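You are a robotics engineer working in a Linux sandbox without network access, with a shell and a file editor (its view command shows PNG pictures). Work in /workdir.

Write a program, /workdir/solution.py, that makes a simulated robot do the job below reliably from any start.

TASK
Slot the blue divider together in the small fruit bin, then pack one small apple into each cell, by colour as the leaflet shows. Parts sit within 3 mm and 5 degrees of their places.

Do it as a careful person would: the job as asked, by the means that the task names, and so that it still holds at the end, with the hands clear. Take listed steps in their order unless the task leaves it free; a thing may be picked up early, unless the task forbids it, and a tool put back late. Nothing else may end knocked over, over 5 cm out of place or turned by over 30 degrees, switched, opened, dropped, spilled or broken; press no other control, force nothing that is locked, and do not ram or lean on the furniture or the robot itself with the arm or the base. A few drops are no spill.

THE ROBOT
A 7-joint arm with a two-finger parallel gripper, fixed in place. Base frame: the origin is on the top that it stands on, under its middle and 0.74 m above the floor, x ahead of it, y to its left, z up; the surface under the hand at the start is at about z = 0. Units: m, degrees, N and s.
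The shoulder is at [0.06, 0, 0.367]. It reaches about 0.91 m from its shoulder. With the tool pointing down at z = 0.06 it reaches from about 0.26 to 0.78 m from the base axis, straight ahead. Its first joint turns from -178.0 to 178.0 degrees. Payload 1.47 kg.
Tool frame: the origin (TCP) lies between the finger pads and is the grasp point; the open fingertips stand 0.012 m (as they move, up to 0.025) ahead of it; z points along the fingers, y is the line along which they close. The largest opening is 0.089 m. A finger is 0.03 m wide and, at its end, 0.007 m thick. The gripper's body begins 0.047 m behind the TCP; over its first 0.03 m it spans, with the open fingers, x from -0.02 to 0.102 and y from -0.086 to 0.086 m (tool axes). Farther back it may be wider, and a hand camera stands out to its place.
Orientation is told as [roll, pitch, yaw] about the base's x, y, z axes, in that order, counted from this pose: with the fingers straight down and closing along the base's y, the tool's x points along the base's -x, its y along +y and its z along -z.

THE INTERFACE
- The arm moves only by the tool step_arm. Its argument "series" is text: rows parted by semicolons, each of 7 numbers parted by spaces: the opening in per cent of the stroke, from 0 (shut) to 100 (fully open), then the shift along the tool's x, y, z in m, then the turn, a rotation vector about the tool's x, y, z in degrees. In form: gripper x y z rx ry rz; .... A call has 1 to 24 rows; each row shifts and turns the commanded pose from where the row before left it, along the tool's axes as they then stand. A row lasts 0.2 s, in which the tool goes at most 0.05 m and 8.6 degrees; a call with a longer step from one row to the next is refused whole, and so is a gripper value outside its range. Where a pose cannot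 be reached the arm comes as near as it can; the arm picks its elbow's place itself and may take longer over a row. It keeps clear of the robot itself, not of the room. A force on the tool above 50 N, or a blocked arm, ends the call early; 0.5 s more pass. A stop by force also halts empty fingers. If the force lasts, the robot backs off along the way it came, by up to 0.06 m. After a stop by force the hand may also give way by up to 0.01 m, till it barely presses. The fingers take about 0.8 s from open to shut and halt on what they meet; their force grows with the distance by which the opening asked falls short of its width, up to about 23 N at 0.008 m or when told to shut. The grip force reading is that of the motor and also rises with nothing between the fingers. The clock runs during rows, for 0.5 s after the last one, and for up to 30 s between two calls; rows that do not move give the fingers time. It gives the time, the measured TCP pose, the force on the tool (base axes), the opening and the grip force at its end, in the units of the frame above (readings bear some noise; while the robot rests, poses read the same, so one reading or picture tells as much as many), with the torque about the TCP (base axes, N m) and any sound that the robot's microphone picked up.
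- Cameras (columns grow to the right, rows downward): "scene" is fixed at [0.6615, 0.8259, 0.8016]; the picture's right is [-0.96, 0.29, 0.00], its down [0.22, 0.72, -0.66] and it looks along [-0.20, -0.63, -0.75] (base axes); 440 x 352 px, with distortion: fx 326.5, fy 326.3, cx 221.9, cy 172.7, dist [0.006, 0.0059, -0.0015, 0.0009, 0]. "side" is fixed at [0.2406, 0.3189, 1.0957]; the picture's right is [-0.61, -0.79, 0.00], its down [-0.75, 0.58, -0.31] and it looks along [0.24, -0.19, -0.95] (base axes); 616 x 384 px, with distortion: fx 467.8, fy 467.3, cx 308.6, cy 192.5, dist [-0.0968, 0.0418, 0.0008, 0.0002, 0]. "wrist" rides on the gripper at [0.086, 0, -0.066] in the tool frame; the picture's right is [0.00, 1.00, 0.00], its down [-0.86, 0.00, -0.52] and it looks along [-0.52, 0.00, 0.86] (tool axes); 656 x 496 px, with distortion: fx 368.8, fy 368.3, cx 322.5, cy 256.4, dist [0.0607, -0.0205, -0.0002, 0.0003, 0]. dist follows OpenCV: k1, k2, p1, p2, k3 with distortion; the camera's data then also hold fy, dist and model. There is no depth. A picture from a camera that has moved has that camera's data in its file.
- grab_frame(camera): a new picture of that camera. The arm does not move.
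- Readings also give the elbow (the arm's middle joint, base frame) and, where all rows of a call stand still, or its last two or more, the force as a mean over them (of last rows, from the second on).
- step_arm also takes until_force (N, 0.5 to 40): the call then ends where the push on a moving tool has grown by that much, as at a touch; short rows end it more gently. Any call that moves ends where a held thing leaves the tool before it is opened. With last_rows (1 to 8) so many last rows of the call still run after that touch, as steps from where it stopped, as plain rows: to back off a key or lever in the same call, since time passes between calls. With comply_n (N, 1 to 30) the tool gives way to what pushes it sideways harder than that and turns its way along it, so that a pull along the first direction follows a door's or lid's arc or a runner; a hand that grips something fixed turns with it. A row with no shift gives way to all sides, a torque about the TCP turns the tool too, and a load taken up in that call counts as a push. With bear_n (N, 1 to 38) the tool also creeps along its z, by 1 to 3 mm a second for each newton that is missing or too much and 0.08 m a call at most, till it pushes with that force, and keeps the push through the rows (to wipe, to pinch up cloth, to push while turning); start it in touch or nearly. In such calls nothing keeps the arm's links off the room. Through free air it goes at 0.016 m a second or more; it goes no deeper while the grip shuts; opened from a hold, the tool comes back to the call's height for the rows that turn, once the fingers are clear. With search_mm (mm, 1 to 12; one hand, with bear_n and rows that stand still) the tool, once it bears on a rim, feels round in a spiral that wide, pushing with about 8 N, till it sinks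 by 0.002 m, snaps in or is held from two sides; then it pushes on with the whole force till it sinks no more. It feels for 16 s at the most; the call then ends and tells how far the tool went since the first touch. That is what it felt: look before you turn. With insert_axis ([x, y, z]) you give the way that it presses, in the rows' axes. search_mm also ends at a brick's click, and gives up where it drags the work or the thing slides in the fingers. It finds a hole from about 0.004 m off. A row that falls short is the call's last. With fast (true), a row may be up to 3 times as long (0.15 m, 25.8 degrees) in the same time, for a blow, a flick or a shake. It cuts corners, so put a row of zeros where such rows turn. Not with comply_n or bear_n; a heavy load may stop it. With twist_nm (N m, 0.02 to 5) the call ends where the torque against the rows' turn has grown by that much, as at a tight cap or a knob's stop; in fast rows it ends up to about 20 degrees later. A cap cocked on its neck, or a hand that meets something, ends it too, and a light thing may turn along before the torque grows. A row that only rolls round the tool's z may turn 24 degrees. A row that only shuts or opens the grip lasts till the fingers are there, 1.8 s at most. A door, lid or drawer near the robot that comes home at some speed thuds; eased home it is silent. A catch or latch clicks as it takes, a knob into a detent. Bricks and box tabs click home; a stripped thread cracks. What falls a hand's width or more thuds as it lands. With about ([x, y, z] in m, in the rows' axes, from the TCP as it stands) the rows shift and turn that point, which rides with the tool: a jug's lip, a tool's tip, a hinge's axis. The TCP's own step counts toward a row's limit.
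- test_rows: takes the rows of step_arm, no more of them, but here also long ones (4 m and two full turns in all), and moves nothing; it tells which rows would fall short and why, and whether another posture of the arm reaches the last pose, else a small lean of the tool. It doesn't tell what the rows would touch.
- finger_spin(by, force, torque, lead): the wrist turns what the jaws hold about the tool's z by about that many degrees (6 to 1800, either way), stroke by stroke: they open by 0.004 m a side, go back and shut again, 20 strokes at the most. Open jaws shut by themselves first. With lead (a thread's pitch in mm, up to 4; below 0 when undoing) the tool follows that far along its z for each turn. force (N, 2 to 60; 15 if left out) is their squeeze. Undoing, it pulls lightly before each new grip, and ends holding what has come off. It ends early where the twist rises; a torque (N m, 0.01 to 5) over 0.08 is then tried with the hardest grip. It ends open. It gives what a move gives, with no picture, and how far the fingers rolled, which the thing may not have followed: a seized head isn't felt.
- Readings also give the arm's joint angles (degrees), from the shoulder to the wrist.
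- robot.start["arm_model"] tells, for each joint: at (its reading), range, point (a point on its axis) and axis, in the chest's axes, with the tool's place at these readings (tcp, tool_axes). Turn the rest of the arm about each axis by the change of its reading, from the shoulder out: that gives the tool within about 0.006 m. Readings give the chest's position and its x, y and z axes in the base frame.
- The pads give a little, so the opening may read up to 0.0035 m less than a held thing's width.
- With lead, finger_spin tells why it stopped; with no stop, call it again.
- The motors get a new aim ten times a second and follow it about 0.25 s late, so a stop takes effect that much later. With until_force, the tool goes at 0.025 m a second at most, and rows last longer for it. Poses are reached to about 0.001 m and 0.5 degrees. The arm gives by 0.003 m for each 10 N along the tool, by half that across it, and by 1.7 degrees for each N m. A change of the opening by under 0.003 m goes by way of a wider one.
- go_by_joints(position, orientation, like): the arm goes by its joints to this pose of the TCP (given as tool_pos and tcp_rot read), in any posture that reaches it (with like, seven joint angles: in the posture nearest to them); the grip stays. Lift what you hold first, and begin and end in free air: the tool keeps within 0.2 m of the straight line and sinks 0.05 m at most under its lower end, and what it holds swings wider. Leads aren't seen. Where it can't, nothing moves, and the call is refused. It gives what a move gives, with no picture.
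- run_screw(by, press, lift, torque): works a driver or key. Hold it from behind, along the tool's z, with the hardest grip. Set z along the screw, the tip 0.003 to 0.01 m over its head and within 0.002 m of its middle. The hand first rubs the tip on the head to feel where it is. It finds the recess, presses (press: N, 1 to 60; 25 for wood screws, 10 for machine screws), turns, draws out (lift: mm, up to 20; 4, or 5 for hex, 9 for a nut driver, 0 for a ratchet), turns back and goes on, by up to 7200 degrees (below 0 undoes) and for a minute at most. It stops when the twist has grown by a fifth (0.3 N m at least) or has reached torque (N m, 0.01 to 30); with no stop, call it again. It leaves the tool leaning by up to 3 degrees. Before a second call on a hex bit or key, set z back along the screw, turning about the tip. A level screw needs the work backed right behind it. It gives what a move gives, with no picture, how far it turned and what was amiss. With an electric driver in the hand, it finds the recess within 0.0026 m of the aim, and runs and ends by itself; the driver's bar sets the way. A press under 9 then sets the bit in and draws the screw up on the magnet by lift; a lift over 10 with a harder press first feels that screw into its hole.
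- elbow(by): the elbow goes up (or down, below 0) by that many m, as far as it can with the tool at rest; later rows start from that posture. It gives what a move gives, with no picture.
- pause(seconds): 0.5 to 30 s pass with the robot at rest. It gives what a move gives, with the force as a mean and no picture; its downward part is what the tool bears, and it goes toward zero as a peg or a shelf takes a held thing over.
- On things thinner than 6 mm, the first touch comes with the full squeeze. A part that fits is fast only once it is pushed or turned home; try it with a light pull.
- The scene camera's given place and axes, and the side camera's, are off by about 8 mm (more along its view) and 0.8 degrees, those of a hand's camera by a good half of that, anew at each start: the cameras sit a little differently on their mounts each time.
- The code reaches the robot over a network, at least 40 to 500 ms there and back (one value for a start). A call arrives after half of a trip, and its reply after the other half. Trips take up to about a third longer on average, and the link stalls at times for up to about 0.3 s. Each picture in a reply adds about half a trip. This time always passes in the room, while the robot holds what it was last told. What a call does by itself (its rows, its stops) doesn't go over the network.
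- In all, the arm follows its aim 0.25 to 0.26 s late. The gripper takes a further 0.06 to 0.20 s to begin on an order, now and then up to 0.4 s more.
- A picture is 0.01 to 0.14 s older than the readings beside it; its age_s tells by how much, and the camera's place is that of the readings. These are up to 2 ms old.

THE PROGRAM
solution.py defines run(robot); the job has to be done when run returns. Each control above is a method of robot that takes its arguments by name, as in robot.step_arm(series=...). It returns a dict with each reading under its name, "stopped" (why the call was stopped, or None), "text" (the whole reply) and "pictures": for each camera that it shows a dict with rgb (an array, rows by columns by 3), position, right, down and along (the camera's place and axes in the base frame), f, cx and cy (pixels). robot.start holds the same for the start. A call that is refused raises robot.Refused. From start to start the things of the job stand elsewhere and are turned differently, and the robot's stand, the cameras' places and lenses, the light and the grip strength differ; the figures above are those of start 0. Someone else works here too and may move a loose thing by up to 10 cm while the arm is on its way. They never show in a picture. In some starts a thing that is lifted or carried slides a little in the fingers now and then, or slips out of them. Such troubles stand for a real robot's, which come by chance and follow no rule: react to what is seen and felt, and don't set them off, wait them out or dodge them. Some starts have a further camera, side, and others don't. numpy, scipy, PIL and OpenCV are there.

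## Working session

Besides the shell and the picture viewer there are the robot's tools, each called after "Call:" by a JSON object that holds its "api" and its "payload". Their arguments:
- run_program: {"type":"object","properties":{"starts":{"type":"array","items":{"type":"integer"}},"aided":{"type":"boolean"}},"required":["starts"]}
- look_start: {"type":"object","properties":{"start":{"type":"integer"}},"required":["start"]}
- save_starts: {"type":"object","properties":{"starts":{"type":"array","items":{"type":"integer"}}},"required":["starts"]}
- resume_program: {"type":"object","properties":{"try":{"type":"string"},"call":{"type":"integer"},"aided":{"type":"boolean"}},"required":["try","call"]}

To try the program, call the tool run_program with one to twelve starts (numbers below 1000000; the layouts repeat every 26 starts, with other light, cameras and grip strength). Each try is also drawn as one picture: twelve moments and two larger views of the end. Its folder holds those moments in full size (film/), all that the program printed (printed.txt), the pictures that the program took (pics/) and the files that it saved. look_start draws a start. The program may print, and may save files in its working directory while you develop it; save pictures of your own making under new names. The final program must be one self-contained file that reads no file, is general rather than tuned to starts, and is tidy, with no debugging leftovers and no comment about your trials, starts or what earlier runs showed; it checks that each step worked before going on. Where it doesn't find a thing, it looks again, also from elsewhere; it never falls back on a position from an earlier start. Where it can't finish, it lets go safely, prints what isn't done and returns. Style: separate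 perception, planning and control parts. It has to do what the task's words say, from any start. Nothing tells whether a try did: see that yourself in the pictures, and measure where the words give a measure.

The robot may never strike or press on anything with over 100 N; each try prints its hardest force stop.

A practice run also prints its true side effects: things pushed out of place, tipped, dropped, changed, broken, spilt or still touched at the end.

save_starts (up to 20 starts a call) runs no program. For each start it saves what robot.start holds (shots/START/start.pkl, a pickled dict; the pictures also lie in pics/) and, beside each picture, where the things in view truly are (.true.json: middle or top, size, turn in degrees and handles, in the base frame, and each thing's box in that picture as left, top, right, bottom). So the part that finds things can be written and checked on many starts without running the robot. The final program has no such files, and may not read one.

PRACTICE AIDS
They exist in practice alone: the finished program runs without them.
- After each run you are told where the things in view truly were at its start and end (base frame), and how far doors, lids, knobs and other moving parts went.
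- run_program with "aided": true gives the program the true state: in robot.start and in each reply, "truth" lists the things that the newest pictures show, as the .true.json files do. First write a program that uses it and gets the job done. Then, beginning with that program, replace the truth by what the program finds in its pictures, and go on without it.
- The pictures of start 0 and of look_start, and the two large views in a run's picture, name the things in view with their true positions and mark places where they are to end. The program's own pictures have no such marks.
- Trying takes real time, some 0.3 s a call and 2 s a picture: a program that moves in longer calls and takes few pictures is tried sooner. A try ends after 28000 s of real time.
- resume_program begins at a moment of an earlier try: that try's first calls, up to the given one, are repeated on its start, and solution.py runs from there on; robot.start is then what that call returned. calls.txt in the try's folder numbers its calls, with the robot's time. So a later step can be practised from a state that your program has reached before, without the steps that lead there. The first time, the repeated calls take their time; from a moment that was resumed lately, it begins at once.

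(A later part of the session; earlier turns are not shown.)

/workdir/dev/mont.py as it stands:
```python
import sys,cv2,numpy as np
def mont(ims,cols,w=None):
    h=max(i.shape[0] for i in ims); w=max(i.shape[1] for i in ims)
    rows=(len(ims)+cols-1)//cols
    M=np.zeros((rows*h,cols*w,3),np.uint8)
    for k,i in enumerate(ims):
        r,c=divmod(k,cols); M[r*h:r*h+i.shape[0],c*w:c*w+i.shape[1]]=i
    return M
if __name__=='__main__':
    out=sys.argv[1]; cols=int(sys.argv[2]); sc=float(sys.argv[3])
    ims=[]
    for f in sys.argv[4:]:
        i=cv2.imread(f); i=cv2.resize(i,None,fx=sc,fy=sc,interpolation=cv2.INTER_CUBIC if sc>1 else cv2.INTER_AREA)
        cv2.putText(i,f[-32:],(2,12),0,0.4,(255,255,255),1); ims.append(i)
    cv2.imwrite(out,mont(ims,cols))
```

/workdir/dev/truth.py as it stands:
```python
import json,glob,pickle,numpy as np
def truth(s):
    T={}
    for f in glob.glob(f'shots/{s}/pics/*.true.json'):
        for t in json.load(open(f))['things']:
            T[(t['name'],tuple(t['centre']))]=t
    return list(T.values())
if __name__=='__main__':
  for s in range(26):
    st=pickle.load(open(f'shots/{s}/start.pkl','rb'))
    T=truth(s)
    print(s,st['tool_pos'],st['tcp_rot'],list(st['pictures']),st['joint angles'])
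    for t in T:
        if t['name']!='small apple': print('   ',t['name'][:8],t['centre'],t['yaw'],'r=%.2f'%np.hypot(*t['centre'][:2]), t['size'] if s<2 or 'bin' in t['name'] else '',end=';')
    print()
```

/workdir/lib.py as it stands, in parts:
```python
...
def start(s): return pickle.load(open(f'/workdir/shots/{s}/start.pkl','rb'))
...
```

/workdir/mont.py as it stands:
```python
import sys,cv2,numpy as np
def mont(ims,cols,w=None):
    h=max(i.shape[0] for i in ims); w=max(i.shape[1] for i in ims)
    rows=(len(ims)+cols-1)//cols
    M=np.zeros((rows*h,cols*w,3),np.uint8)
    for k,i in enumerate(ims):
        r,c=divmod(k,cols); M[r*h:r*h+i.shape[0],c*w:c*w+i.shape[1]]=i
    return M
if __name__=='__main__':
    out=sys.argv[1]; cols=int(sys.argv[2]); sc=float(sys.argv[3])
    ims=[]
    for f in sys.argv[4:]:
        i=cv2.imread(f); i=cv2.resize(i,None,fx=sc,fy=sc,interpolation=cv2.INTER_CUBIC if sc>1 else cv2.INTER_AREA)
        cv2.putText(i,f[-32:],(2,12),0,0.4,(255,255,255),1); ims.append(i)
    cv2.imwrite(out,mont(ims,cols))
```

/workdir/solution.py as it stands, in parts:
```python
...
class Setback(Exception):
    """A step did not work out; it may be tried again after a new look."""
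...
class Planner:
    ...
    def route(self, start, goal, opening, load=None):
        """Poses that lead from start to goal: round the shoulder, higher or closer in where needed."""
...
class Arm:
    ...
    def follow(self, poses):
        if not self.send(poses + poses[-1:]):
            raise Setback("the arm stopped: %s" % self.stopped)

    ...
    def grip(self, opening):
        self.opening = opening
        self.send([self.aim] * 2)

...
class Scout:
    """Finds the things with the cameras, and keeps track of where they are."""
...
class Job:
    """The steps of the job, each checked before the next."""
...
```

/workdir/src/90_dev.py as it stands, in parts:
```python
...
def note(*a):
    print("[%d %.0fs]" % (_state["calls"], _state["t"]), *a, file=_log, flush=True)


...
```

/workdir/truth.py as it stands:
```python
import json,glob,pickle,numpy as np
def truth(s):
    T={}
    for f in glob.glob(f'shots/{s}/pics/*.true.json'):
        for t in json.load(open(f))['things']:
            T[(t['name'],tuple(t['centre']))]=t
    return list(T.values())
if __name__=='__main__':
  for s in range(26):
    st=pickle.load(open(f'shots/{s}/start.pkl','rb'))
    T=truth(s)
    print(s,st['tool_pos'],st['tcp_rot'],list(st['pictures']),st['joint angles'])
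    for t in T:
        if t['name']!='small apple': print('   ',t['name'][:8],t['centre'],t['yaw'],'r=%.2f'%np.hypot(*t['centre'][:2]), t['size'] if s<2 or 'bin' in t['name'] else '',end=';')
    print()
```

```bash
cd /workdir && sed -n 330,600p src/40_job.py; cat /tmp/p1.py; cat dev/mock.py; cat lib.py; cat dig.sh
```

```text
            origin = grasp.pose.shifted(grasp.bend * [1, 1, 0])
            self.scout.travel(origin.shifted(0.09 * UP))
            self.arm.feel(4, (origin.shifted(0.02 * UP), 0.005), (origin.shifted(-0.005 * UP), 0.0015))
            self.release(self.arm.width + 0.01)
        self.scout.load = None

    def carry_to(self, placing):
        """Carries the load to over its place in the bin; gives the tool's pose for setting it there."""
        for _ in range(3):
            goal = placing()
            self.scout.travel(goal.shifted(0.11 * UP))
            if not self.holding():
                raise Setback("it slipped out of the fingers")
            if bin_is_there(self.scout.look(), self.scout.bin):
                return goal
            note("BIN NOT THERE")
            before = self.scout.bin
            self.scout.inspect_bin()
            if level_distance(before.p, self.scout.bin.p) < 0.002:
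                break
        goal = placing()
        self.scout.travel(goal.shifted(0.11 * UP))
        return goal

    # ---- the divider -------------------------------------------------------------------

    def build_divider(self):
        self.scout.inspect_bin()
        for slot in SLOTS:
            if not any(self.attempt(self.fill_slot, slot) for _ in range(2 * TRIES)):
                raise Unfinished("a %s strip could not be set into its grooves" % slot.kind)
            self.scout.filled_slots.append(slot)
            self.scout.strip_left_at = None

    def fill_slot(self, slot):
        """Takes the next step towards a strip in the slot; true once one stands all the way down in it."""
        if self.scout.strip_left_at is not None:
            self.scout.inspect_bin()
            if slot_is_filled(self.scout.bin_view, self.scout.bin, slot) and self.press_home(slot):
                return True
        strip = self.scout.find_strip(slot.kind)
        try:
            if not strip.stray:
                self.take_racked_strip(strip, slot)
            elif not self.take_stray_strip(strip, slot):
                self.lay_strip_on_corner(strip, slot)
                return False
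            self.insert_strip(slot)
        finally:
            self.scout.strip_left_at = self.arm.pose.p * [1, 1, 0] + BIN_RIM / 2 * UP
        self.scout.inspect_bin()
        return slot_is_filled(self.scout.bin_view, self.scout.bin, slot) and self.press_home(slot)

    def take_racked_strip(self, strip, slot):
        grasp = self.planner.strip_grasp(strip, self.scout.bin @ slot.pose)
        self.approach(grasp)
        if not strip_is_there(self.scout.look(), strip) and self.planner.retry_cost(grasp.pose) < 4:
            raise Setback("the strip is no longer in its place")
        self.pinch_strip(strip, grasp)
        self.scout.forget_strip(strip)

    def take_stray_strip(self, strip, slot):
        """Takes it by its top edge if the fingers can get at that; false if they cannot."""
        try:
            grasp = self.planner.scoop_grasp(strip, self.scout.bin @ slot.pose, self.scout.clutter())
        except OutOfReach:
            return False
        self.approach(grasp)
        self.scout.look()  # DEV
        self.pinch_strip(strip, grasp)
        return True

    def pinch_strip(self, strip, grasp):
        if self.arm.feel(4 if strip.stray else 6, (grasp.pose, 0.005)):
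            raise Setback("the fingers met something beside the strip")
        self.pick_up("strip", grasp, strip_corners(strip.kind), 0.001)

    def lay_strip_on_corner(self, strip, slot):
        """Lifts a fallen strip by its long edges and lays it where a finger can get under it."""
        grasp = self.planner.edge_grasp(strip, self.scout.clutter())
        self.approach(grasp)
        if self.arm.feel(3, (grasp.pose.shifted(-0.012 * grasp.pose.R[:, 2]), 0.005), (grasp.pose, 0.001)):
            note("touched", self.arm.error_from(grasp.pose) * [1e3, 1e3, 1e3, 1, 1, 1])
            if self.arm.error_from(grasp.pose)[2] < -0.010:
                raise Setback("the fingers met something beside the strip")
            self.arm.rise(0.001)
        self.scout.look()  # DEV
        self.pick_up("strip", grasp, strip_corners(strip.kind), 0.001)
        goal = self.carry_to(lambda: self.planner.corner_placing(
            strip, self.scout.load.in_hand, self.scout.bin, self.scout.bin @ slot.pose, self.scout.clutter()))
        self.arm.settle(goal.shifted(0.03 * UP))
        self.arm.feel(2.5, (goal.shifted(0.008 * UP), 0.004), (goal.shifted(-0.01 * UP), 0.001))
        note("laid", self.arm.error_from(goal) * [1e3, 1e3, 1e3, 1, 1, 1], self.arm.width)
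        self.release(STRIP_HEIGHT + 0.01)

    def insert_strip(self, slot):
        in_hand = self.scout.load.in_hand
        for _ in range(3):
            goal = self.carry_to(lambda: self.planner.strip_placing(in_hand, slot.kind, self.scout.bin @ slot.pose))
            try:
                goal = self.thread_strip(goal, slot)
                break
            except Setback as setback:
                note("THREADING", setback)
                if not self.holding():
                    raise
                self.arm.move(goal.shifted(0.11 * UP), 0.005)
                self.scout.inspect_bin()
        else:
            raise Setback("the strip did not enter its grooves")
        self.arm.feel(6, (goal.shifted(0.006 * UP), 0.004), (goal.shifted(-0.003 * UP), 0.002))
        note("inserted", self.arm.error_from(goal) * [1e3, 1e3, 1e3, 1, 1, 1])
        self.scout.look()  # DEV
        self.release(0.018)

    def thread_strip(self, goal, slot):
        """Feels the strip's ends past the rim and into their grooves; gives the goal as corrected."""
        home, height, step = self.scout.bin @ slot.pose, 0.064, 0.004
        self.arm.settle(goal.shifted(0.072 * UP))
        self.arm.probe(self.arm.aim, 8)
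        free = self.arm.wrench
        for _ in range(24):
            if self.arm.probe(goal.shifted(height * UP), 8):
                raise Setback("the strip stands on something")
            push, torque = (self.arm.wrench - free) @ home.R
            torque = torque + np.cross(home.local(goal.p), push)
            relief = strip_relief(push, torque, slot.kind, height > 0.042)
            note("  thread", round(height * 1000), push.round(1), torque.round(2), (self.arm.error_from(goal) * [1e3, 1e3, 1e3, 1, 1, 1]).round(1), relief and "RELIEF %s %.2f" % (relief.p * 1000, relief.heading))
            if relief is None:
                height -= step
                if height < 0.03:
                    return goal
            else:
                self.arm.probe(goal.shifted((height + step) * UP), 8)
                goal = home @ relief @ home.inverse() @ goal
                self.arm.probe(goal.shifted((height + step) * UP), 8)
        raise Setback("the strip's ends find no way in")

    def press_home(self, slot):
        """Presses the strip down with the shut fingers; true if it then stands on the bin's floor."""
        self.arm.opening = 0
        for places, allowed in (([0.0], 0.0015), ([-0.085, 0.085, 0.0], 0.003)):
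            for along in places:
                goal = self.planner.pressing(self.scout.bin @ slot.pose @ upright(along, 0, STRIP_HEIGHT / 2, 0))
                self.scout.travel(goal.shifted(0.04 * UP))
                self.arm.feel(8, (goal.shifted(0.006 * UP), 0.005), (goal.shifted(-0.004 * UP), 0.0015))
                height = self.arm.pose.p[2] - goal.p[2]
                note("pressed", along, round(height * 1000, 1))
                self.arm.move(goal.shifted(0.05 * UP))
            if height < allowed:
                return True
        return False

    # ---- the apples --------------------------------------------------------------------

    def pack_apples(self, plan, order):
        cells = sorted(CELLS, key=lambda cell: order.index(plan[cell]))
        visits, nudges = dict.fromkeys(CELLS, 0), dict.fromkeys(CELLS, 0)
        while True:
            self.scout.inspect_bin()
            packed = self.scout.packed_apples()
            note("packed", " ".join("%s%s%s" % (a.colour[0], c, np.round(1000 * (self.scout.bin.local(a.middle) - cell_middle(c))[:2], 1)) for c, a in packed.items()))
            astray = self.apple_off_middle({cell: apple for cell, apple in packed.items()
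                                            if apple.colour == plan[cell] and nudges[cell] < TRIES})
            if astray:
                cell, apple = astray
                nudges[cell] += 1
                self.attempt(self.pack_apple, apple.colour, apple, cell, cell)
                continue
            move = next_apple_move(plan, cells, packed)
            if move is None:
                return
            source, cell = move
            visits[cell] += 1
            if visits[cell] > TRIES:
                raise Unfinished("a %s apple could not be set into its cell" % plan[cell])
            self.attempt(self.pack_apple, plan[cell], packed.get(source), source, cell)

    def apple_off_middle(self, packed):
        """A cell whose apple a close look shows to be off its middle, and that apple; or None."""
        def miss(cell, apple):
            return level_distance(self.scout.bin.local(apple.middle), cell_middle(cell))

        for cell, apple in packed.items():
            place = self.scout.bin.local(apple.middle)
            if cell in self.centred and level_distance(place, self.centred[cell]) < CENTRED:
                continue
            apple = self.scout.packed_apple(apple) or apple
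            note("close", cell, 1000 * (self.scout.bin.local(apple.middle) - cell_middle(cell))[:2], "apple-truth", _truth_offset(apple.middle))
            if miss(cell, apple) > CENTRED:
                return cell, apple
            self.centred[cell] = place
        return None

    def pack_apple(self, colour, apple, source, cell):
        self.centred.pop(cell, None)
        if apple is None:
            self.take_loose_apple(colour, cell)
        else:
            self.take_packed_apple(apple, source, cell)
        self.set_apple_down(cell)

    def take_loose_apple(self, colour, cell):
        apple = None
        for _ in range(3):
            before, (apple, others) = apple, self.scout.find_apple(colour)
            grasp = self.planner.apple_grasp(apple, others, self.scout.bin, cell)
            note("apple", colour, apple.middle)
            self.approach(grasp)
            if apple_is_there(self.scout.look(), apple) or (before and level_distance(before.middle, apple.middle) < 0.002):
                break
            note("APPLE NOT THERE")
            self.arm.move(grasp.high)
        else:
            raise Setback("the apple does not stay in its place")
        self.grasp_apple(grasp)
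        self.scout.forget_apple_at(apple.middle)

    def take_packed_apple(self, apple, source, cell):
        grasp = self.planner.cell_grasp(apple, self.scout.bin, source, cell)
        self.approach(grasp)
        self.grasp_apple(grasp)

    def grasp_apple(self, grasp):
        if self.arm.feel(5, (grasp.pose, 0.005)) and self.arm.pose.p[2] - grasp.pose.p[2] > 0.005:
            raise Setback("the fingers met something beside the apple")
        self.pick_up("apple", grasp, grid(*[[-0.02, 0.02]] * 2, [-0.02, APPLE_RADIUS]), 0.04)

    def set_apple_down(self, cell):
        load = self.scout.load
        self.carry_to(lambda: self.planner.apple_placing(load.in_hand, self.scout.bin, cell)[0])
        goal, widest = self.planner.apple_placing(load.in_hand, self.scout.bin, cell)
        self.arm.settle(goal.shifted(0.056 * UP))
        self.arm.feel(2.5, (goal.shifted(0.006 * UP), 0.005), (goal.shifted(-0.008 * UP), 0.001))
        note("set down", cell, self.arm.error_from(goal) * [1e3, 1e3, 1e3, 1, 1, 1], self.arm.width, "widest", widest, "wrist", wrist_turn(goal))
        if self.arm.pose.p[2] - goal.p[2] > 0.010:
            raise Setback("the apple met something above the cell's floor")
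        self.arm.settle(goal.at_height(self.arm.pose.p[2] + 0.0003))
        note("settled", self.arm.error_from(goal) * [1e3, 1e3, 1e3, 1, 1, 1])
        self.release(max(min(self.arm.width + 0.008, widest - 0.002), self.arm.width + 0.003))


def run(robot):
    job = Job(robot)
    try:
        job.do()
    except (Unfinished, Setback, robot.Refused) as reason:
        print("Stopped, because %s. Not done: %s." % (reason, ", ".join(job.left)))
        job.let_go()
    else:
        print("The divider is in and the apples are packed.")


import sys; sys.path.insert(0,'/workdir')
from lib import *
from truth import truth
import time
def setup(s):
    st=start(s); T=truth(s); v=View(st['pictures']['scene'])
    b=[t for t in T if 'bin' in t['name']][0]; bp=upright(*b['centre'][:2],0,b['yaw'])
    v.set_mount(align_on_bin(v,bp)); P=Planner(st)
    l=[t for t in T if 'leaf' in t['name']]
    P.leaflet=upright(*l[0]['centre'][:2],0,l[0]['yaw'])@upright(0,-0.1025,0,0) if l else spot_leaflet(v,bp.p,0.45)
    P.leaflet_margin=0.002
    return P,bp,T
def tr(f,*a):
    try: return f(*a)
    except OutOfReach as e: return None
if __name__=='__main__':
  for s in (eval(sys.argv[1]) if sys.argv[1:] else range(26)):
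    P,bp,T=setup(s); out='%2d'%s; t0=time.time()
    S=sorted([t for t in T if 'divider' in t['name']],key=lambda t:(t['name'][0],np.hypot(t['centre'][0]-.06,t['centre'][1])))
    for t,slot in zip(S,SLOTS):
        sp=upright(*t['centre'],t['yaw']); g=tr(P.strip_grasp,Strip(slot.kind,sp),bp@slot.pose)
        if g is None: out+=' NONE'; continue
        z=sp.R.T@g[0].R[:,2]; out+=' (%3.0f,%3.0f,%2.0f)'%(np.degrees(np.arcsin(z[0])),np.degrees(np.arctan2(z[1],-z[2])),100*abs(sp.local(g[0].apply([0,0,.0127]))[0]))
        for al in (0,-.085,.085):
            p=tr(P.pressing,bp@slot.pose@upright(al,0,.02,0)); l='X' if p is None else '%.0f'%np.degrees(np.arccos(-p.R[2,2].clip(-1,1)))
            if l!='0': out+='p'+l
    t1=time.time(); out+=' |'
    A=[Apple('red',np.array(t['centre']),0.027*Outline.DIRECTIONS) for t in T if t['name']=='small apple']
    for a,cell in zip(A,CELLS):
        g=tr(P.apple_grasp,a,[o for o in A if o is not a],bp,cell)
        out+=' NONE' if g is None else ' %2.0f'%np.degrees(np.arccos(-g[0].R[2,2].clip(-1,1)))
    print(out,'%.1f %.1f s'%(t1-t0,time.time()-t1),flush=True)
import sys; sys.path.insert(0,'/workdir')
import pickle,numpy as np,runpy,os
from scipy.spatial.transform import Rotation as R
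from truth import truth
class Mock:
    class Refused(Exception): pass
    def __init__(s,n):
        s.start=pickle.load(open(f'/workdir/shots/{n}/start.pkl','rb')); s.start['truth']=truth(n)
        s.p=np.array(s.start['tool_pos']); s.R=R.from_euler('xyz',s.start['tcp_rot'],degrees=True).as_matrix()@np.diag([-1,1,-1.]); s.n=0
    def rep(s):
        s.n+=1
        return dict(tool_pos=s.p.tolist(),tcp_rot=R.from_matrix(s.R@np.diag([-1,1,-1.])).as_euler('xyz',degrees=True).tolist(),gripper_width=0.089,ft_force=[0,0,0],torque=[0,0,0],**{"joint angles":s.start["joint angles"]},stopped=None,text='',time=s.n)
    def step_arm(s,series,**k):
        for row in series.split(';'):
            v=np.array(row.split(),float); assert np.linalg.norm(v[1:4])<=0.05 and np.linalg.norm(v[4:])<=8.6,v
            s.p=s.p+s.R@v[1:4]; s.R=s.R@R.from_rotvec(v[4:],degrees=True).as_matrix()
        return s.rep()
    def go_by_joints(s,position,orientation,like):
        s.p=np.array(position); s.R=R.from_euler('xyz',orientation,degrees=True).as_matrix()@np.diag([-1,1,-1.]); return s.rep()
    def pause(s,seconds): return s.rep()
    def grab_frame(s,camera): return dict(pictures={camera:s.start['pictures'][camera]})
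if __name__=='__main__':
    for n in sys.argv[1:]:
        os.chdir('/workdir'); m=Mock(int(n)); os.chdir('/tmp')
        runpy.run_path('/workdir/solution.py')['run'](m); print(n,'ok',m.n)
"""offline helpers"""
import glob,json,cv2,numpy as np,pickle
np.set_printoptions(precision=4,suppress=True,linewidth=200)
src="".join(open(f).read() for f in sorted(glob.glob('/workdir/src/[0-8]*.py')))
def note(*a): print(*a)
exec(compile(src,'sol','exec'),globals())
def pic(run,n,cam='wrist'):
    f=glob.glob(f'/workdir/runs/{run}*/pics/{n:03d}_{cam}.png')[0]
    d=json.load(open(f[:-3]+'json')); d['rgb']=cv2.imread(f)[...,::-1].copy(); return d
def start(s): return pickle.load(open(f'/workdir/shots/{s}/start.pkl','rb'))
def picfile(run,call):
    d=glob.glob(f'/workdir/runs/{run}')[0]
    g=[int(l.split()[0]) for l in open(d+'/calls.txt') if 'grab_frame' in l]
    fs=sorted([f for f in glob.glob(d+'/pics/*.png') if '/000_' not in f],key=lambda f:int(f.split('/')[-1].split('_')[0]))
    g=g[len(g)-len(fs):]
    return fs[max(i for i,c in enumerate(g) if c<=call)]
def shot(run,call):
    f=picfile(run,call); d=json.load(open(f[:-3]+'json')); d['rgb']=cv2.imread(f)[...,::-1].copy(); return d
def mount_of(run):
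    l=[l for l in open(f'/workdir/runs/{run}/log.txt') if '] bin [' in l][0]
    import re; p=re.findall(r'\[([^\[\]]*)\]',l); h=float(l.split(']')[2].split('[')[0])
    return upright(*np.array(p[1].split(),float),h), np.array(p[2].split(),float)
def view(run,call): return View(shot(run,call),mount_of(run)[1])
#!/bin/bash
for d in runs/$1*; do echo "== $d"; grep -E "SETBACK|STOP|TEXT|NOT THERE|Traceback|Error|SLID|LOST|!!" $d/log.txt | cut -c1-${2:-190}; done
```

```bash
cd /workdir && sed -i 's/0.027\*Outline.DIRECTIONS/0.027*np.column_stack([np.cos(np.arange(72)*np.pi\/36),np.sin(np.arange(72)*np.pi\/36)])/' /tmp/p1.py && (timeout 560 python3 /tmp/p1.py "range(0,26,2)" > /tmp/p1a.txt 2>&1 & timeout 560 python3 /tmp/p1.py "range(1,26,2)" > /tmp/p1b.txt 2>&1; wait; sort -n /tmp/p1a.txt /tmp/p1b.txt)
```

```text
 0 (  0,  0, 0) (  0, 26, 0) (  0,  0, 0) (  0, 12, 0) | 10  5  0  0  0  0  0  0  0 4.8 5.9 s
 1 ( 12, -0, 0) ( 30,  6, 6) (  0,  0, 0) ( 36, -0, 0) |  0  0  0  0  0  0  0  0  0 4.0 6.3 s
 2 (  0,  0, 0) (  0,  0, 0) (  0,  0, 0) (  0,  0, 0)p10 |  0  0  0  0  0  0  0  0 10 2.3 5.7 s
 3 (  0,  0, 0) (  0,  0, 0) (  0,  0, 0) (  0,  0, 0) |  5  5  0  0  0  0  0  0  0 2.5 6.3 s
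 4 (  0,  0, 0) (  6,  8, 0) (  0,  0, 0) (  0,  0, 0) | 15  5  0  5  0  0  0  0  5 2.6 5.8 s
 5 (  0,  0, 0) (  0,  0, 0) (  0,  0, 0) (  0,  0, 0) |  0  0  5  0  0 15  0 10 25 2.4 6.4 s
 6 (  0,  0, 0)p10 (  0,  0, 0) ( -6, -0, 0)p10 (  0,  0, 0) | 10  0  0  5  0  0  0  0  0 2.3 5.7 s
 7 (  0,  0, 0) (  0,  0, 0) (  0,  0, 0) (  0,  0, 0) |  0  0  0  0  0  5  0  0 15 2.5 6.4 s
 8 (  0,  0, 0) ( 18, -0, 0) (  0,  0, 0) (  0,  0, 0) | 10  5  0  0  0  0  0  0  0 2.5 6.3 s
 9 (  0,  0, 0) (  0,  0, 0) (  0,  0, 0) (  0,  0, 0) |  0  0  0  0  0  5  0  0 15 2.3 5.9 s
10 (  0,  0, 0) (  0,  0, 0) (  0,  0, 0) (  0,  0, 0)p10 | 10 15  5  0  0  0  0  0  5 2.7 6.5 s
11 (  0,  0, 0) (  0,  0, 0) (  0,  0, 0) (  0,  0, 0) |  0  0  0  0  0  5  0  0 10 3.3 7.0 s
12 (  0,  0, 0) (  0,  0, 0) (  0,  0, 0) (  0,  0, 0) |  5  0  0  0  0  5  0  0 10 2.7 6.1 s
13 (  0,  0, 0) (  0,  0, 0) (  0,  0, 0) (  0,  0, 0) | 15 10  0  0  0  0  0  0  0 2.6 6.4 s
14 (  0,  0, 0) (  0, 18, 0) (  0,  0, 0) (  0,  4, 0) | 10 10  5  0  0  0  0  0  0 3.2 6.0 s
15 ( 18, -0, 0) ( 18, 22, 6) (  0,  0, 0) ( 24, 12, 0) |  0 10 15  0  0  0  0  0  0 4.7 6.5 s
16 (  6, -0, 0) ( 24,  8, 6) (  0,  0, 0) ( 30, -0, 0) |  5  5  0  0  0  0  0  0  0 3.2 6.2 s
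17 (  0,  0, 0) (  0,  0, 0) (  0,  0, 0) (  0,  0, 0) |  0  0  5  0  0  5  0  0 15 2.4 6.2 s
18 (  0,  0, 0) (  0,  0, 0) (  0,  0, 0) (  0,  0, 0) |  0  0  0  0  0 10  0  5 25 2.5 6.3 s
19 (  0,  0, 0) (  0, 22, 0) (  0,  0, 0) (  0,  8, 0) |  0  0  0  0  0  0  0  0  0 3.2 5.7 s
20 (  0,  0, 0) (  6, 16, 0) (  0,  0, 0) (  6,  2, 0) |  0  5 10  0  0  0  0  0  0 3.1 6.2 s
21 (  0,  0, 0) ( 30, -0, 0) (  0,  0, 0) ( 12, -0, 0) | 10  5  0  0  0  0  0  0  0 2.6 6.4 s
22 (  0,  0, 0) (  0,  0, 0) (  0,  0, 0) (  0,  0, 0) |  0  0  0  0  0  0  0  5 15 2.4 6.5 s
23 (  0,  0, 0) (  0,  0, 0) (  0,  0, 0) (  0,  0, 0)p10 | 10  0  0  5  0  0  5  0  0 2.4 5.6 s
24 (  0,  0, 0) (  0, 18, 0) (  0,  0, 0) (  0,  4, 0) |  0  0  0  0  0  0  0  0  0 3.1 6.4 s
25 (  0,  0, 0) (  0,  0, 0) (  0,  0, 0) (  0,  0, 0) |  0  0  0  0  0 25  0  0 15 2.4 6.7 s
```

```bash
cd /workdir && cat > dev/drop.py <<'EOF'

# ---- dev harness: let go of the n-th load on purpose, to practise the recovery ----
_plan = {}
_travel = Scout.travel
_pick = Job.pick_up


def _pick_up(self, thing, *a):
    _pick(self, thing, *a)
    _plan[thing] = _plan.get(thing, 0) + 1
    _plan["armed"] = (thing, _plan[thing]) in _plan["drops"] and _plan["drops"][thing, _plan[thing]]


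def _drop_travel(self, goal):
    if self.load and _plan.get("armed"):
        share, _plan["armed"] = _plan["armed"], False
        poses = self.planner.route(self.arm.aim, goal, round(self.arm.width, 3), self.load.points)
        self.arm.follow(poses[:max(1, int(round(share * len(poses))))])
        note("!! DROP at", self.arm.pose.p, "share", share)
        self.arm.grip(self.arm.width + 0.012)
        self.arm.grip(0)
        raise Setback("the arm stopped: dropped on purpose")
    _travel(self, goal)


Scout.travel, Job.pick_up = _drop_travel, _pick_up
_run2 = run


def run(robot):
    rng = np.random.default_rng(int(abs(robot.start["pictures"]["scene"]["position"][0]) * 1e6) + SEED)
    _plan["drops"] = DROPS(rng)
    note("drops", _plan["drops"])
    _run2(robot)
EOF
cat > mkdrop.sh <<'EOF'
#!/bin/bash
# usage: mkdrop.sh 'python lines defining SEED, DROPS'
cd /workdir; (cat src/[0-8]*.py src/90_dev.py dev/drop.py; echo; echo "$1") > solution.py; python3 -m py_compile solution.py
EOF
chmod +x mkdrop.sh; ./mkdrop.sh 'SEED=1
DROPS=lambda r:{("strip",int(r.integers(1,5))):round(float(r.uniform(0.25,1.0)),2)}
Job.pack_apples=lambda *a:None'; tail -5 solution.py
```

```text
    _run2(robot)

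SEED=1
DROPS=lambda r:{("strip",int(r.integers(1,5))):round(float(r.uniform(0.25,1.0)),2)}
Job.pack_apples=lambda *a:None
```

Call:
{"api": "run_program", "payload": {"starts": [52059,52063,52074,52054,52055,52057], "aided": true}}

```text
start 52059: the program ran to its end; ended at 340 s after 178 calls; force stops 0; side effects: none; picture: runs/022_start52059/film.png
truly, at the start (base frame, m): small fruit bin middle [0.362, 0.278, 0.028], turned -178.0 degrees; long divider strip middle [-0.027, 0.355, 0.03], turned 63.0 degrees; short divider strip middle [0.021, 0.33, 0.03], turned 63.0 degrees; long divider strip middle [0.069, 0.306, 0.03], turned 63.0 degrees; short divider strip middle [0.117, 0.281, 0.03], turned 63.0 degrees; small apple middle [0.581, 0.186, 0.03], turned -179.0 degrees; small apple middle [0.661, 0.188, 0.029], turned -112.0 degrees; small apple middle [0.74, 0.19, 0.029], turned -45.0 degrees; small apple middle [0.579, 0.267, 0.029], turned 22.0 degrees; small apple middle [0.659, 0.267, 0.03], turned 89.0 degrees; small apple middle [0.74, 0.268, 0.029], turned 156.0 degrees; small apple middle [0.579, 0.347, 0.03], turned -137.0 degrees; small apple middle [0.659, 0.349, 0.029], turned -70.0 degrees; small apple middle [0.738, 0.349, 0.03], turned -3.0 degrees
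truly, at the end (base frame, m): small fruit bin middle [0.364, 0.277, 0.028], turned -178.0 degrees; long divider strip middle [0.363, 0.316, 0.025], turned 2.0 degrees; short divider strip middle [0.393, 0.285, 0.05], turned 89.0 degrees; long divider strip middle [0.365, 0.238, 0.025], turned 2.0 degrees; short divider strip middle [0.32, 0.276, 0.025], turned 92.0 degrees; small apple middle [0.581, 0.186, 0.03], turned -179.0 degrees; small apple middle [0.661, 0.188, 0.029], turned -112.0 degrees; small apple middle [0.74, 0.19, 0.029], turned -45.0 degrees; small apple middle [0.579, 0.267, 0.029], turned 22.0 degrees; small apple middle [0.659, 0.267, 0.03], turned 89.0 degrees; small apple middle [0.74, 0.268, 0.029], turned 156.0 degrees; small apple middle [0.579, 0.347, 0.03], turned -137.0 degrees; small apple middle [0.659, 0.349, 0.029], turned -70.0 degrees; small apple middle [0.738, 0.349, 0.03], turned -3.0 degrees; packing leaflet middle [0.365, 0.607, 0.133], turned -1.0 degrees; strip rack middle [0.046, 0.318, 0.012], turned -27.0 degrees
CRASH                                        ~~~~~~~~~~~~~~~~^^^^^^^^^^^^^^^^^^^
  File "solution.py", line 1626, in stray_strip
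    first = outline(view, 0.25)
  File "solution.py", line 1623, in outline
    return stray_outline(view, self.strips_in_place(), lambda points: [
        level_distance(point, place) < reach and not self.on_leaflet(view, point) for point in points])
  File "solution.py", line 639, in stray_outline
    if keep(view.on_level(pixels.mean(0), BIN_RIM / 2)).all()]
       ^^^^^^^^^^^^^^^^^^^^^^^^^^^^^^^^^^^^^^^^^^^^^^^^^^^^
AttributeError: 'list' object has no attribute 'all'

start 52063: the program ran to its end; ended at 75 s after 39 calls; force stops 0; side effects: none; picture: runs/022_start52063/film.png
truly, at the start (base frame, m): small fruit bin middle [0.357, 0.285, 0.028], turned 6.0 degrees; long divider strip middle [-0.042, 0.303, 0.03], turned 86.0 degrees; short divider strip middle [0.012, 0.3, 0.03], turned 86.0 degrees; long divider strip middle [0.066, 0.296, 0.03], turned 86.0 degrees; short divider strip middle [0.12, 0.293, 0.03], turned 86.0 degrees; small apple middle [0.591, 0.137, 0.03], turned -175.0 degrees; small apple middle [0.671, 0.145, 0.029], turned -108.0 degrees; small apple middle [0.75, 0.151, 0.029], turned -41.0 degrees; small apple middle [0.584, 0.217, 0.029], turned 26.0 degrees; small apple middle [0.664, 0.223, 0.03], turned 93.0 degrees; small apple middle [0.744, 0.229, 0.029], turned 160.0 degrees; small apple middle [0.578, 0.297, 0.03], turned -133.0 degrees; small apple middle [0.658, 0.305, 0.029], turned -66.0 degrees; small apple middle [0.737, 0.31, 0.03], turned 1.0 degrees; packing leaflet middle [0.361, 0.566, 0.133], turned -1.0 degrees; strip rack middle [0.039, 0.298, 0.012], turned -4.0 degrees
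truly, at the end (base frame, m): small fruit bin middle [0.357, 0.285, 0.028], turned 6.0 degrees; long divider strip middle [-0.042, 0.303, 0.03], turned 86.0 degrees; short divider strip middle [0.012, 0.3, 0.03], turned 86.0 degrees; long divider strip middle [0.066, 0.296, 0.03], turned 86.0 degrees; short divider strip middle [0.12, 0.293, 0.03], turned 86.0 degrees; small apple middle [0.591, 0.137, 0.03], turned -175.0 degrees; small apple middle [0.671, 0.145, 0.029], turned -108.0 degrees; small apple middle [0.75, 0.151, 0.029], turned -41.0 degrees; small apple middle [0.584, 0.217, 0.029], turned 26.0 degrees; small apple middle [0.664, 0.223, 0.03], turned 93.0 degrees; small apple middle [0.744, 0.229, 0.029], turned 160.0 degrees; small apple middle [0.578, 0.297, 0.03], turned -133.0 degrees; small apple middle [0.658, 0.305, 0.029], turned -66.0 degrees; small apple middle [0.737, 0.31, 0.03], turned 1.0 degrees; strip rack middle [0.039, 0.298, 0.012], turned -4.0 degrees
CRASH                                        ~~~~~~~~~~~~~~~~^^^^^^^^^^^^^^^^^^^
  File "solution.py", line 1626, in stray_strip
    first = outline(view, 0.25)
  File "solution.py", line 1623, in outline
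    return stray_outline(view, self.strips_in_place(), lambda points: [
        level_distance(point, place) < reach and not self.on_leaflet(view, point) for point in points])
  File "solution.py", line 639, in stray_outline
    if keep(view.on_level(pixels.mean(0), BIN_RIM / 2)).all()]
       ^^^^^^^^^^^^^^^^^^^^^^^^^^^^^^^^^^^^^^^^^^^^^^^^^^^^
AttributeError: 'list' object has no attribute 'all'

start 52074: the program ran to its end; ended at 58 s after 30 calls; force stops 0; side effects: none; picture: runs/022_start52074/film.png
truly, at the start (base frame, m): small fruit bin middle [0.323, 0.329, 0.028], turned 80.0 degrees; long divider strip middle [-0.042, 0.313, 0.03], turned 81.0 degrees; short divider strip middle [0.011, 0.304, 0.03], turned 81.0 degrees; long divider strip middle [0.064, 0.295, 0.03], turned 81.0 degrees; short divider strip middle [0.118, 0.286, 0.03], turned 81.0 degrees; small apple middle [0.573, 0.202, 0.03], turned 150.0 degrees; small apple middle [0.643, 0.163, 0.029], turned -143.0 degrees; small apple middle [0.712, 0.124, 0.029], turned -76.0 degrees; small apple middle [0.612, 0.272, 0.029], turned -9.0 degrees; small apple middle [0.681, 0.232, 0.03], turned 58.0 degrees; small apple middle [0.751, 0.192, 0.029], turned 125.0 degrees; small apple middle [0.653, 0.341, 0.03], turned -168.0 degrees; small apple middle [0.722, 0.303, 0.029], turned -101.0 degrees; small apple middle [0.791, 0.263, 0.03], turned -34.0 degrees; apple tray middle [0.682, 0.232, 0.007], turned -30.0 degrees
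truly, at the end (base frame, m): small fruit bin middle [0.323, 0.329, 0.028], turned 80.0 degrees; long divider strip middle [-0.042, 0.313, 0.03], turned 81.0 degrees; short divider strip middle [0.011, 0.304, 0.03], turned 81.0 degrees; long divider strip middle [0.064, 0.295, 0.03], turned 81.0 degrees; short divider strip middle [0.118, 0.286, 0.03], turned 81.0 degrees; small apple middle [0.573, 0.202, 0.03], turned 150.0 degrees; small apple middle [0.643, 0.163, 0.029], turned -143.0 degrees; small apple middle [0.712, 0.124, 0.029], turned -76.0 degrees; small apple middle [0.612, 0.272, 0.029], turned -9.0 degrees; small apple middle [0.681, 0.232, 0.03], turned 58.0 degrees; small apple middle [0.751, 0.192, 0.029], turned 125.0 degrees; small apple middle [0.653, 0.341, 0.03], turned -168.0 degrees; small apple middle [0.722, 0.303, 0.029], turned -101.0 degrees; small apple middle [0.791, 0.263, 0.03], turned -34.0 degrees
CRASH                                        ~~~~~~~~~~~~~~~~^^^^^^^^^^^^^^^^^^^
  File "solution.py", line 1626, in stray_strip
    first = outline(view, 0.25)
  File "solution.py", line 1623, in outline
    return stray_outline(view, self.strips_in_place(), lambda points: [
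        level_distance(point, place) < reach and not self.on_leaflet(view, point) for point in points])
  File "solution.py", line 639, in stray_outline
    if keep(view.on_level(pixels.mean(0), BIN_RIM / 2)).all()]
       ^^^^^^^^^^^^^^^^^^^^^^^^^^^^^^^^^^^^^^^^^^^^^^^^^^^^
AttributeError: 'list' object has no attribute 'all'

start 52054: the program ran to its end; ended at 331 s after 164 calls; force stops 0; side effects: none; picture: runs/022_start52054/film.png
truly, at the start (base frame, m): small fruit bin middle [0.325, -0.169, 0.028], turned 95.0 degrees; long divider strip middle [0.312, 0.222, 0.03], turned 31.0 degrees; short divider strip middle [0.339, 0.175, 0.03], turned 31.0 degrees; long divider strip middle [0.367, 0.129, 0.03], turned 31.0 degrees; short divider strip middle [0.394, 0.082, 0.03], turned 31.0 degrees; small apple middle [0.223, -0.392, 0.03], turned 84.0 degrees; small apple middle [0.216, -0.472, 0.029], turned 151.0 degrees; small apple middle [0.208, -0.55, 0.029], turned -142.0 degrees; small apple middle [0.303, -0.399, 0.029], turned -75.0 degrees; small apple middle [0.295, -0.479, 0.03], turned -8.0 degrees; small apple middle [0.286, -0.559, 0.029], turned 59.0 degrees; small apple middle [0.529, -0.433, 0.026], turned -27.0 degrees; small apple middle [0.375, -0.488, 0.029], turned -167.0 degrees; small apple middle [0.366, -0.567, 0.03], turned -100.0 degrees; apple tray middle [0.295, -0.479, 0.007], turned -96.0 degrees; packing leaflet middle [0.61, -0.123, 0.133], turned -90.0 degrees
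truly, at the end (base frame, m): small fruit bin middle [0.325, -0.169, 0.028], turned 95.0 degrees; long divider strip middle [0.364, -0.166, 0.025], turned -85.0 degrees; short divider strip middle [0.321, -0.125, 0.025], turned 5.0 degrees; long divider strip middle [0.286, -0.172, 0.025], turned -85.0 degrees; short divider strip middle [0.394, -0.061, 0.052], turned 17.0 degrees; small apple middle [0.223, -0.392, 0.03], turned 84.0 degrees; small apple middle [0.216, -0.472, 0.029], turned 151.0 degrees; small apple middle [0.208, -0.55, 0.029], turned -142.0 degrees; small apple middle [0.303, -0.399, 0.029], turned -75.0 degrees; small apple middle [0.295, -0.479, 0.03], turned -8.0 degrees; small apple middle [0.286, -0.559, 0.029], turned 59.0 degrees; small apple middle [0.529, -0.433, 0.026], turned -27.0 degrees; small apple middle [0.375, -0.488, 0.029], turned -167.0 degrees; small apple middle [0.366, -0.567, 0.03], turned -100.0 degrees; packing leaflet middle [0.61, -0.123, 0.133], turned -90.0 degrees; strip rack middle [0.354, 0.15, 0.012], turned -59.0 degrees
CRASH                                        ~~~~~~~~~~~~~~~~^^^^^^^^^^^^^^^^^^^
  File "solution.py", line 1626, in stray_strip
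    first = outline(view, 0.25)
  File "solution.py", line 1623, in outline
    return stray_outline(view, self.strips_in_place(), lambda points: [
        level_distance(point, place) < reach and not self.on_leaflet(view, point) for point in points])
  File "solution.py", line 639, in stray_outline
    if keep(view.on_level(pixels.mean(0), BIN_RIM / 2)).all()]
       ^^^^^^^^^^^^^^^^^^^^^^^^^^^^^^^^^^^^^^^^^^^^^^^^^^^^
AttributeError: 'list' object has no attribute 'all'

start 52055: the program ran to its end; ended at 67 s after 45 calls; force stops 0; side effects: none; picture: runs/022_start52055/film.png
truly, at the start (base frame, m): small fruit bin middle [0.383, -0.275, 0.028], turned 179.0 degrees; long divider strip middle [0.757, -0.124, 0.03], turned -68.0 degrees; short divider strip middle [0.707, -0.144, 0.03], turned -68.0 degrees; long divider strip middle [0.657, -0.164, 0.03], turned -68.0 degrees; short divider strip middle [0.607, -0.185, 0.03], turned -68.0 degrees; small apple middle [0.112, -0.209, 0.03], turned 6.0 degrees; small apple middle [0.032, -0.219, 0.029], turned 73.0 degrees; small apple middle [-0.047, -0.228, 0.029], turned 140.0 degrees; small apple middle [0.121, -0.288, 0.029], turned -153.0 degrees; small apple middle [0.042, -0.297, 0.03], turned -86.0 degrees; small apple middle [-0.039, -0.306, 0.029], turned -19.0 degrees; small apple middle [0.129, -0.368, 0.03], turned 48.0 degrees; small apple middle [0.05, -0.378, 0.029], turned 115.0 degrees; small apple middle [-0.029, -0.386, 0.03], turned -178.0 degrees; packing leaflet middle [0.331, -0.564, 0.133], turned -179.0 degrees; strip rack middle [0.682, -0.154, 0.012], turned -158.0 degrees
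truly, at the end (base frame, m): small fruit bin middle [0.383, -0.275, 0.028], turned 179.0 degrees; long divider strip middle [0.757, -0.123, 0.03], turned -68.0 degrees; short divider strip middle [0.707, -0.144, 0.03], turned -68.0 degrees; long divider strip middle [0.57, -0.192, 0.007], turned -68.0 degrees; short divider strip middle [0.61, -0.184, 0.03], turned -68.0 degrees; small apple middle [0.112, -0.209, 0.03], turned 6.0 degrees; small apple middle [0.032, -0.219, 0.029], turned 73.0 degrees; small apple middle [-0.047, -0.228, 0.029], turned 140.0 degrees; small apple middle [0.121, -0.288, 0.029], turned -153.0 degrees; small apple middle [0.042, -0.297, 0.03], turned -86.0 degrees; small apple middle [-0.039, -0.306, 0.029], turned -19.0 degrees; small apple middle [0.129, -0.368, 0.03], turned 48.0 degrees; small apple middle [0.05, -0.378, 0.029], turned 115.0 degrees; small apple middle [-0.029, -0.386, 0.03], turned -178.0 degrees; strip rack middle [0.682, -0.154, 0.012], turned -158.0 degrees
CRASH                                        ~~~~~~~~~~~~~~~~^^^^^^^^^^^^^^^^^^^
  File "solution.py", line 1626, in stray_strip
    first = outline(view, 0.25)
  File "solution.py", line 1623, in outline
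    return stray_outline(view, self.strips_in_place(), lambda points: [
        level_distance(point, place) < reach and not self.on_leaflet(view, point) for point in points])
  File "solution.py", line 639, in stray_outline
    if keep(view.on_level(pixels.mean(0), BIN_RIM / 2)).all()]
       ^^^^^^^^^^^^^^^^^^^^^^^^^^^^^^^^^^^^^^^^^^^^^^^^^^^^
AttributeError: 'list' object has no attribute 'all'

start 52057: the program ran to its end; ended at 116 s after 64 calls; force stops 0; side effects: none; picture: runs/022_start52057/film.png
truly, at the start (base frame, m): small fruit bin middle [0.444, -0.044, 0.028], turned -60.0 degrees; long divider strip middle [0.235, 0.299, 0.03], turned 44.0 degrees; short divider strip middle [0.273, 0.26, 0.03], turned 44.0 degrees; long divider strip middle [0.31, 0.221, 0.03], turned 44.0 degrees; short divider strip middle [0.348, 0.182, 0.03], turned 44.0 degrees; small apple middle [0.592, -0.244, 0.03], turned 118.0 degrees; small apple middle [0.63, -0.315, 0.029], turned -175.0 degrees; small apple middle [0.668, -0.384, 0.029], turned -108.0 degrees; small apple middle [0.662, -0.206, 0.029], turned -41.0 degrees; small apple middle [0.7, -0.277, 0.03], turned 26.0 degrees; small apple middle [0.737, -0.348, 0.029], turned 93.0 degrees; small apple middle [0.734, -0.169, 0.03], turned 160.0 degrees; small apple middle [0.772, -0.239, 0.029], turned -133.0 degrees; small apple middle [0.808, -0.31, 0.03], turned -66.0 degrees
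truly, at the end (base frame, m): small fruit bin middle [0.444, -0.044, 0.028], turned -60.0 degrees; long divider strip middle [0.236, 0.298, 0.03], turned 44.0 degrees; short divider strip middle [0.273, 0.259, 0.03], turned 44.0 degrees; long divider strip middle [0.411, -0.063, 0.025], turned -60.0 degrees; short divider strip middle [0.348, 0.181, 0.03], turned 44.0 degrees; small apple middle [0.592, -0.244, 0.03], turned 118.0 degrees; small apple middle [0.63, -0.315, 0.029], turned -175.0 degrees; small apple middle [0.668, -0.384, 0.029], turned -108.0 degrees; small apple middle [0.662, -0.206, 0.029], turned -41.0 degrees; small apple middle [0.7, -0.277, 0.03], turned 26.0 degrees; small apple middle [0.737, -0.348, 0.029], turned 93.0 degrees; small apple middle [0.734, -0.169, 0.03], turned 160.0 degrees; small apple middle [0.772, -0.239, 0.029], turned -133.0 degrees; small apple middle [0.808, -0.31, 0.03], turned -66.0 degrees; strip rack middle [0.292, 0.24, 0.012], turned -46.0 degrees
CRASH                                        ~~~~~~~~~~~~~~~~^^^^^^^^^^^^^^^^^^^
  File "solution.py", line 1626, in stray_strip
    first = outline(view, 0.25)
  File "solution.py", line 1623, in outline
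    return stray_outline(view, self.strips_in_place(), lambda points: [
        level_distance(point, place) < reach and not self.on_leaflet(view, point) for point in points])
  File "solution.py", line 639, in stray_outline
    if keep(view.on_level(pixels.mean(0), BIN_RIM / 2)).all()]
       ^^^^^^^^^^^^^^^^^^^^^^^^^^^^^^^^^^^^^^^^^^^^^^^^^^^^
AttributeError: 'list' object has no attribute 'all'
```

```bash
cd /workdir && ./dig.sh 022 150 | grep -v -E "Traceback|AttributeError"; for s in 52063 52074; do grep -E "strips" runs/022_start$s/log.txt | cut -c1-400; done; for s in 52059 52054 52055 52057; do tail -3 runs/022_start$s/calls.txt | cut -c1-80; done; cat show.py
```

```text
== runs/022_start52054
[156 318s] !! DROP at [ 0.4011 -0.0324  0.1479] share 0.34
[158 321s] SETBACK the arm stopped: dropped on purpose
== runs/022_start52055
[37 57s] !! DROP at [ 0.5467 -0.212   0.1478] share 0.39
[39 60s] SETBACK the arm stopped: dropped on purpose
== runs/022_start52057
== runs/022_start52059
[155 297s] !! DROP at [0.378  0.2993 0.1545] share 0.94
[157 300s] SETBACK the arm stopped: dropped on purpose
== runs/022_start52063
[34 64s] SETBACK the strip is no longer in its place
== runs/022_start52074
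[27 56s]   TEXT ["out of reach, approached as far as the arm can: row 10 (row 10: the arm would meet the robot's body; short by 0.03 m and 2.0 degrees
[28 58s]   TEXT ["out of reach, approached as far as the arm can: row 1 (row 1: the arm would meet the robot's body; short by 0.036 m and 3.0 degrees)
[30 55s] strips [('long', array([-0.0416,  0.3026,  0.0311]), -93.5, 0), ('short', array([0.1197, 0.2921, 0.0311]), 86.2, 0), ('long', array([0.0643, 0.2953, 0.031 ]), 85.0, -5)]
[39 74s] strips [('short', array([0.1191, 0.2921, 0.0311]), 85.8, 0), ('long', array([0.0639, 0.2953, 0.031 ]), 84.7, -6)]
    return stray_outline(view, self.strips_in_place(), lambda points: [
[29 58s] strips []
    return stray_outline(view, self.strips_in_place(), lambda points: [
176 336.9 s step_arm
177 339.0 s step_arm
178 339.4 s grab_frame
162 327.6 s grab_frame
163 330.3 s step_arm
164 330.8 s grab_frame
43 64.4 s grab_frame
44 66.5 s step_arm
45 66.6 s grab_frame
62 112.6 s step_arm
63 115.9 s step_arm
64 116.2 s grab_frame
"""show.py cols scale run:call,call ..."""
import sys,subprocess
from lib import picfile
fs=[picfile(a.split(':')[0],int(c)) for a in sys.argv[3:] for c in a.split(':')[1].split(',')]
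subprocess.run(['python3','/workdir/mont.py','/tmp/m.png',sys.argv[1],sys.argv[2]]+fs)
```

```bash
cd /workdir && python3 show.py 3 0.75 022_start52063:30,34,39 022_start52074:30 022_start52057:64 022_start52055:45 022_start52054:164 022_start52059:178; tail -22 runs/022_start52057/log.txt | head -8 | cut -c1-300; grep strips runs/022_start52057/log.txt | cut -c1-400; cat runs/022_start52074/log.txt | head -30 | cut -c1-250
```

```text
  File "solution.py", line 1715, in attempt
    return step(*arguments)
  File "solution.py", line 1796, in fill_slot
    strip = self.scout.find_strip(slot.kind)
  File "solution.py", line 1657, in find_strip
    return self.locate("a %s strip" % kind, places, spot, measure)
           ~~~~~~~~~~~^^^^^^^^^^^^^^^^^^^^^^^^^^^^^^^^^^^^^^^^^^^^
  File "solution.py", line 1491, in locate
[28 45s] strips [('long', array([0.2354, 0.2986, 0.0301]), 43.9, 0), ('short', array([0.3483, 0.1819, 0.0301]), 44.0, 0), ('short', array([0.2729, 0.26  , 0.0301]), 44.0, 1), ('long', array([0.3109, 0.2207, 0.0301]), 44.0, 0)]
[64 116s] strips [('short', array([0.3487, 0.1813, 0.0301]), -136.0, 0), ('short', array([0.2732, 0.2594, 0.0301]), -136.0, -1)]
    return stray_outline(view, self.strips_in_place(), lambda points: [
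[0 0s] drops {('strip', 1): 0.63}
[3 7s]   joints [-6.3801  0.0958  6.2729 -0.2839  0.2185  0.3545 -0.2224] False
[6 16s]   joints [-16.3072  -0.139   16.0962   0.0059   2.3876   0.4688  -1.7149] False
[8 20s]   joints [-37.9181  -0.7842  37.5312   0.1637   1.7777  -0.3125  -1.2503] True
[11 25s]   joints [-1.7867 -0.6572  1.2229  0.4112  0.597  -0.4807 -1.2251] False
[13 28s]   joints [ 0.9912 -0.216  -1.3134  0.2028  0.7095 -0.2119 -0.6991] False
[15 30s]   joints [ 3.2646 -0.1835 -2.9006  0.6318 -0.1065 -0.5446  0.3742] False
[18 38s]   joints [-8.7784  0.1212  8.6997 -0.0742 -1.0065  0.0568  0.7314] False
[20 40s]   joints [-1.8012 -0.3134  2.0126 -0.1944 -0.6155  0.1814  0.2968] False
[22 43s]   joints [-1.5219 -0.2563  0.9767  0.4161  0.3062  0.1126 -0.7788] False
[23 43s] bin [ 0.3234  0.3294 -0.0004] 79.98873864356888 [-0.0028  0.0013  0.0016  0.0551 -0.3432 -0.1633] leaflet [0.3568 0.6099 0.    ] ryrygyryr ['red', 'yellow', 'green']
[24 46s]   joints [-2.7123 -0.1817  2.7666 -0.0991 -0.1922  0.1386  0.1554] False
[25 46s] bin moved [-0.492  -0.0874  0.    ] -0.0
[27 56s]   TEXT ["out of reach, approached as far as the arm can: row 10 (row 10: the arm would meet the robot's body; short by 0.03 m and 2.0 degrees)"]
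[27 56s]   joints [-44.3751  15.4751  67.0098   5.0781 -51.6742   1.6388  24.5726] True
[28 58s]   TEXT ["out of reach, approached as far as the arm can: row 1 (row 1: the arm would meet the robot's body; short by 0.036 m and 3.0 degrees)"]
[29 58s] strips []
[29 58s] Traceback (most recent call last):
  File "solution.py", line 2056, in run
    _run(_Spy(robot))
    ~~~~^^^^^^^^^^^^^
  File "solution.py", line 2001, in run
    job.do()
    ~~~~~~^^
  File "solution.py", line 1707, in do
    self.build_divider()
    ~~~~~~~~~~~~~~~~~~^^
  File "solution.py", line 1785, in build_divider
    if not any(self.attempt(self.fill_slot, slot) for _ in range(2 * TRIES)):
           ~~~^^^^^^^^^^^^^^^^^^^^^^^^^^^^^^^^^^^^^^^^^^^^^^^^^^^^^^^^^^^^^^
```

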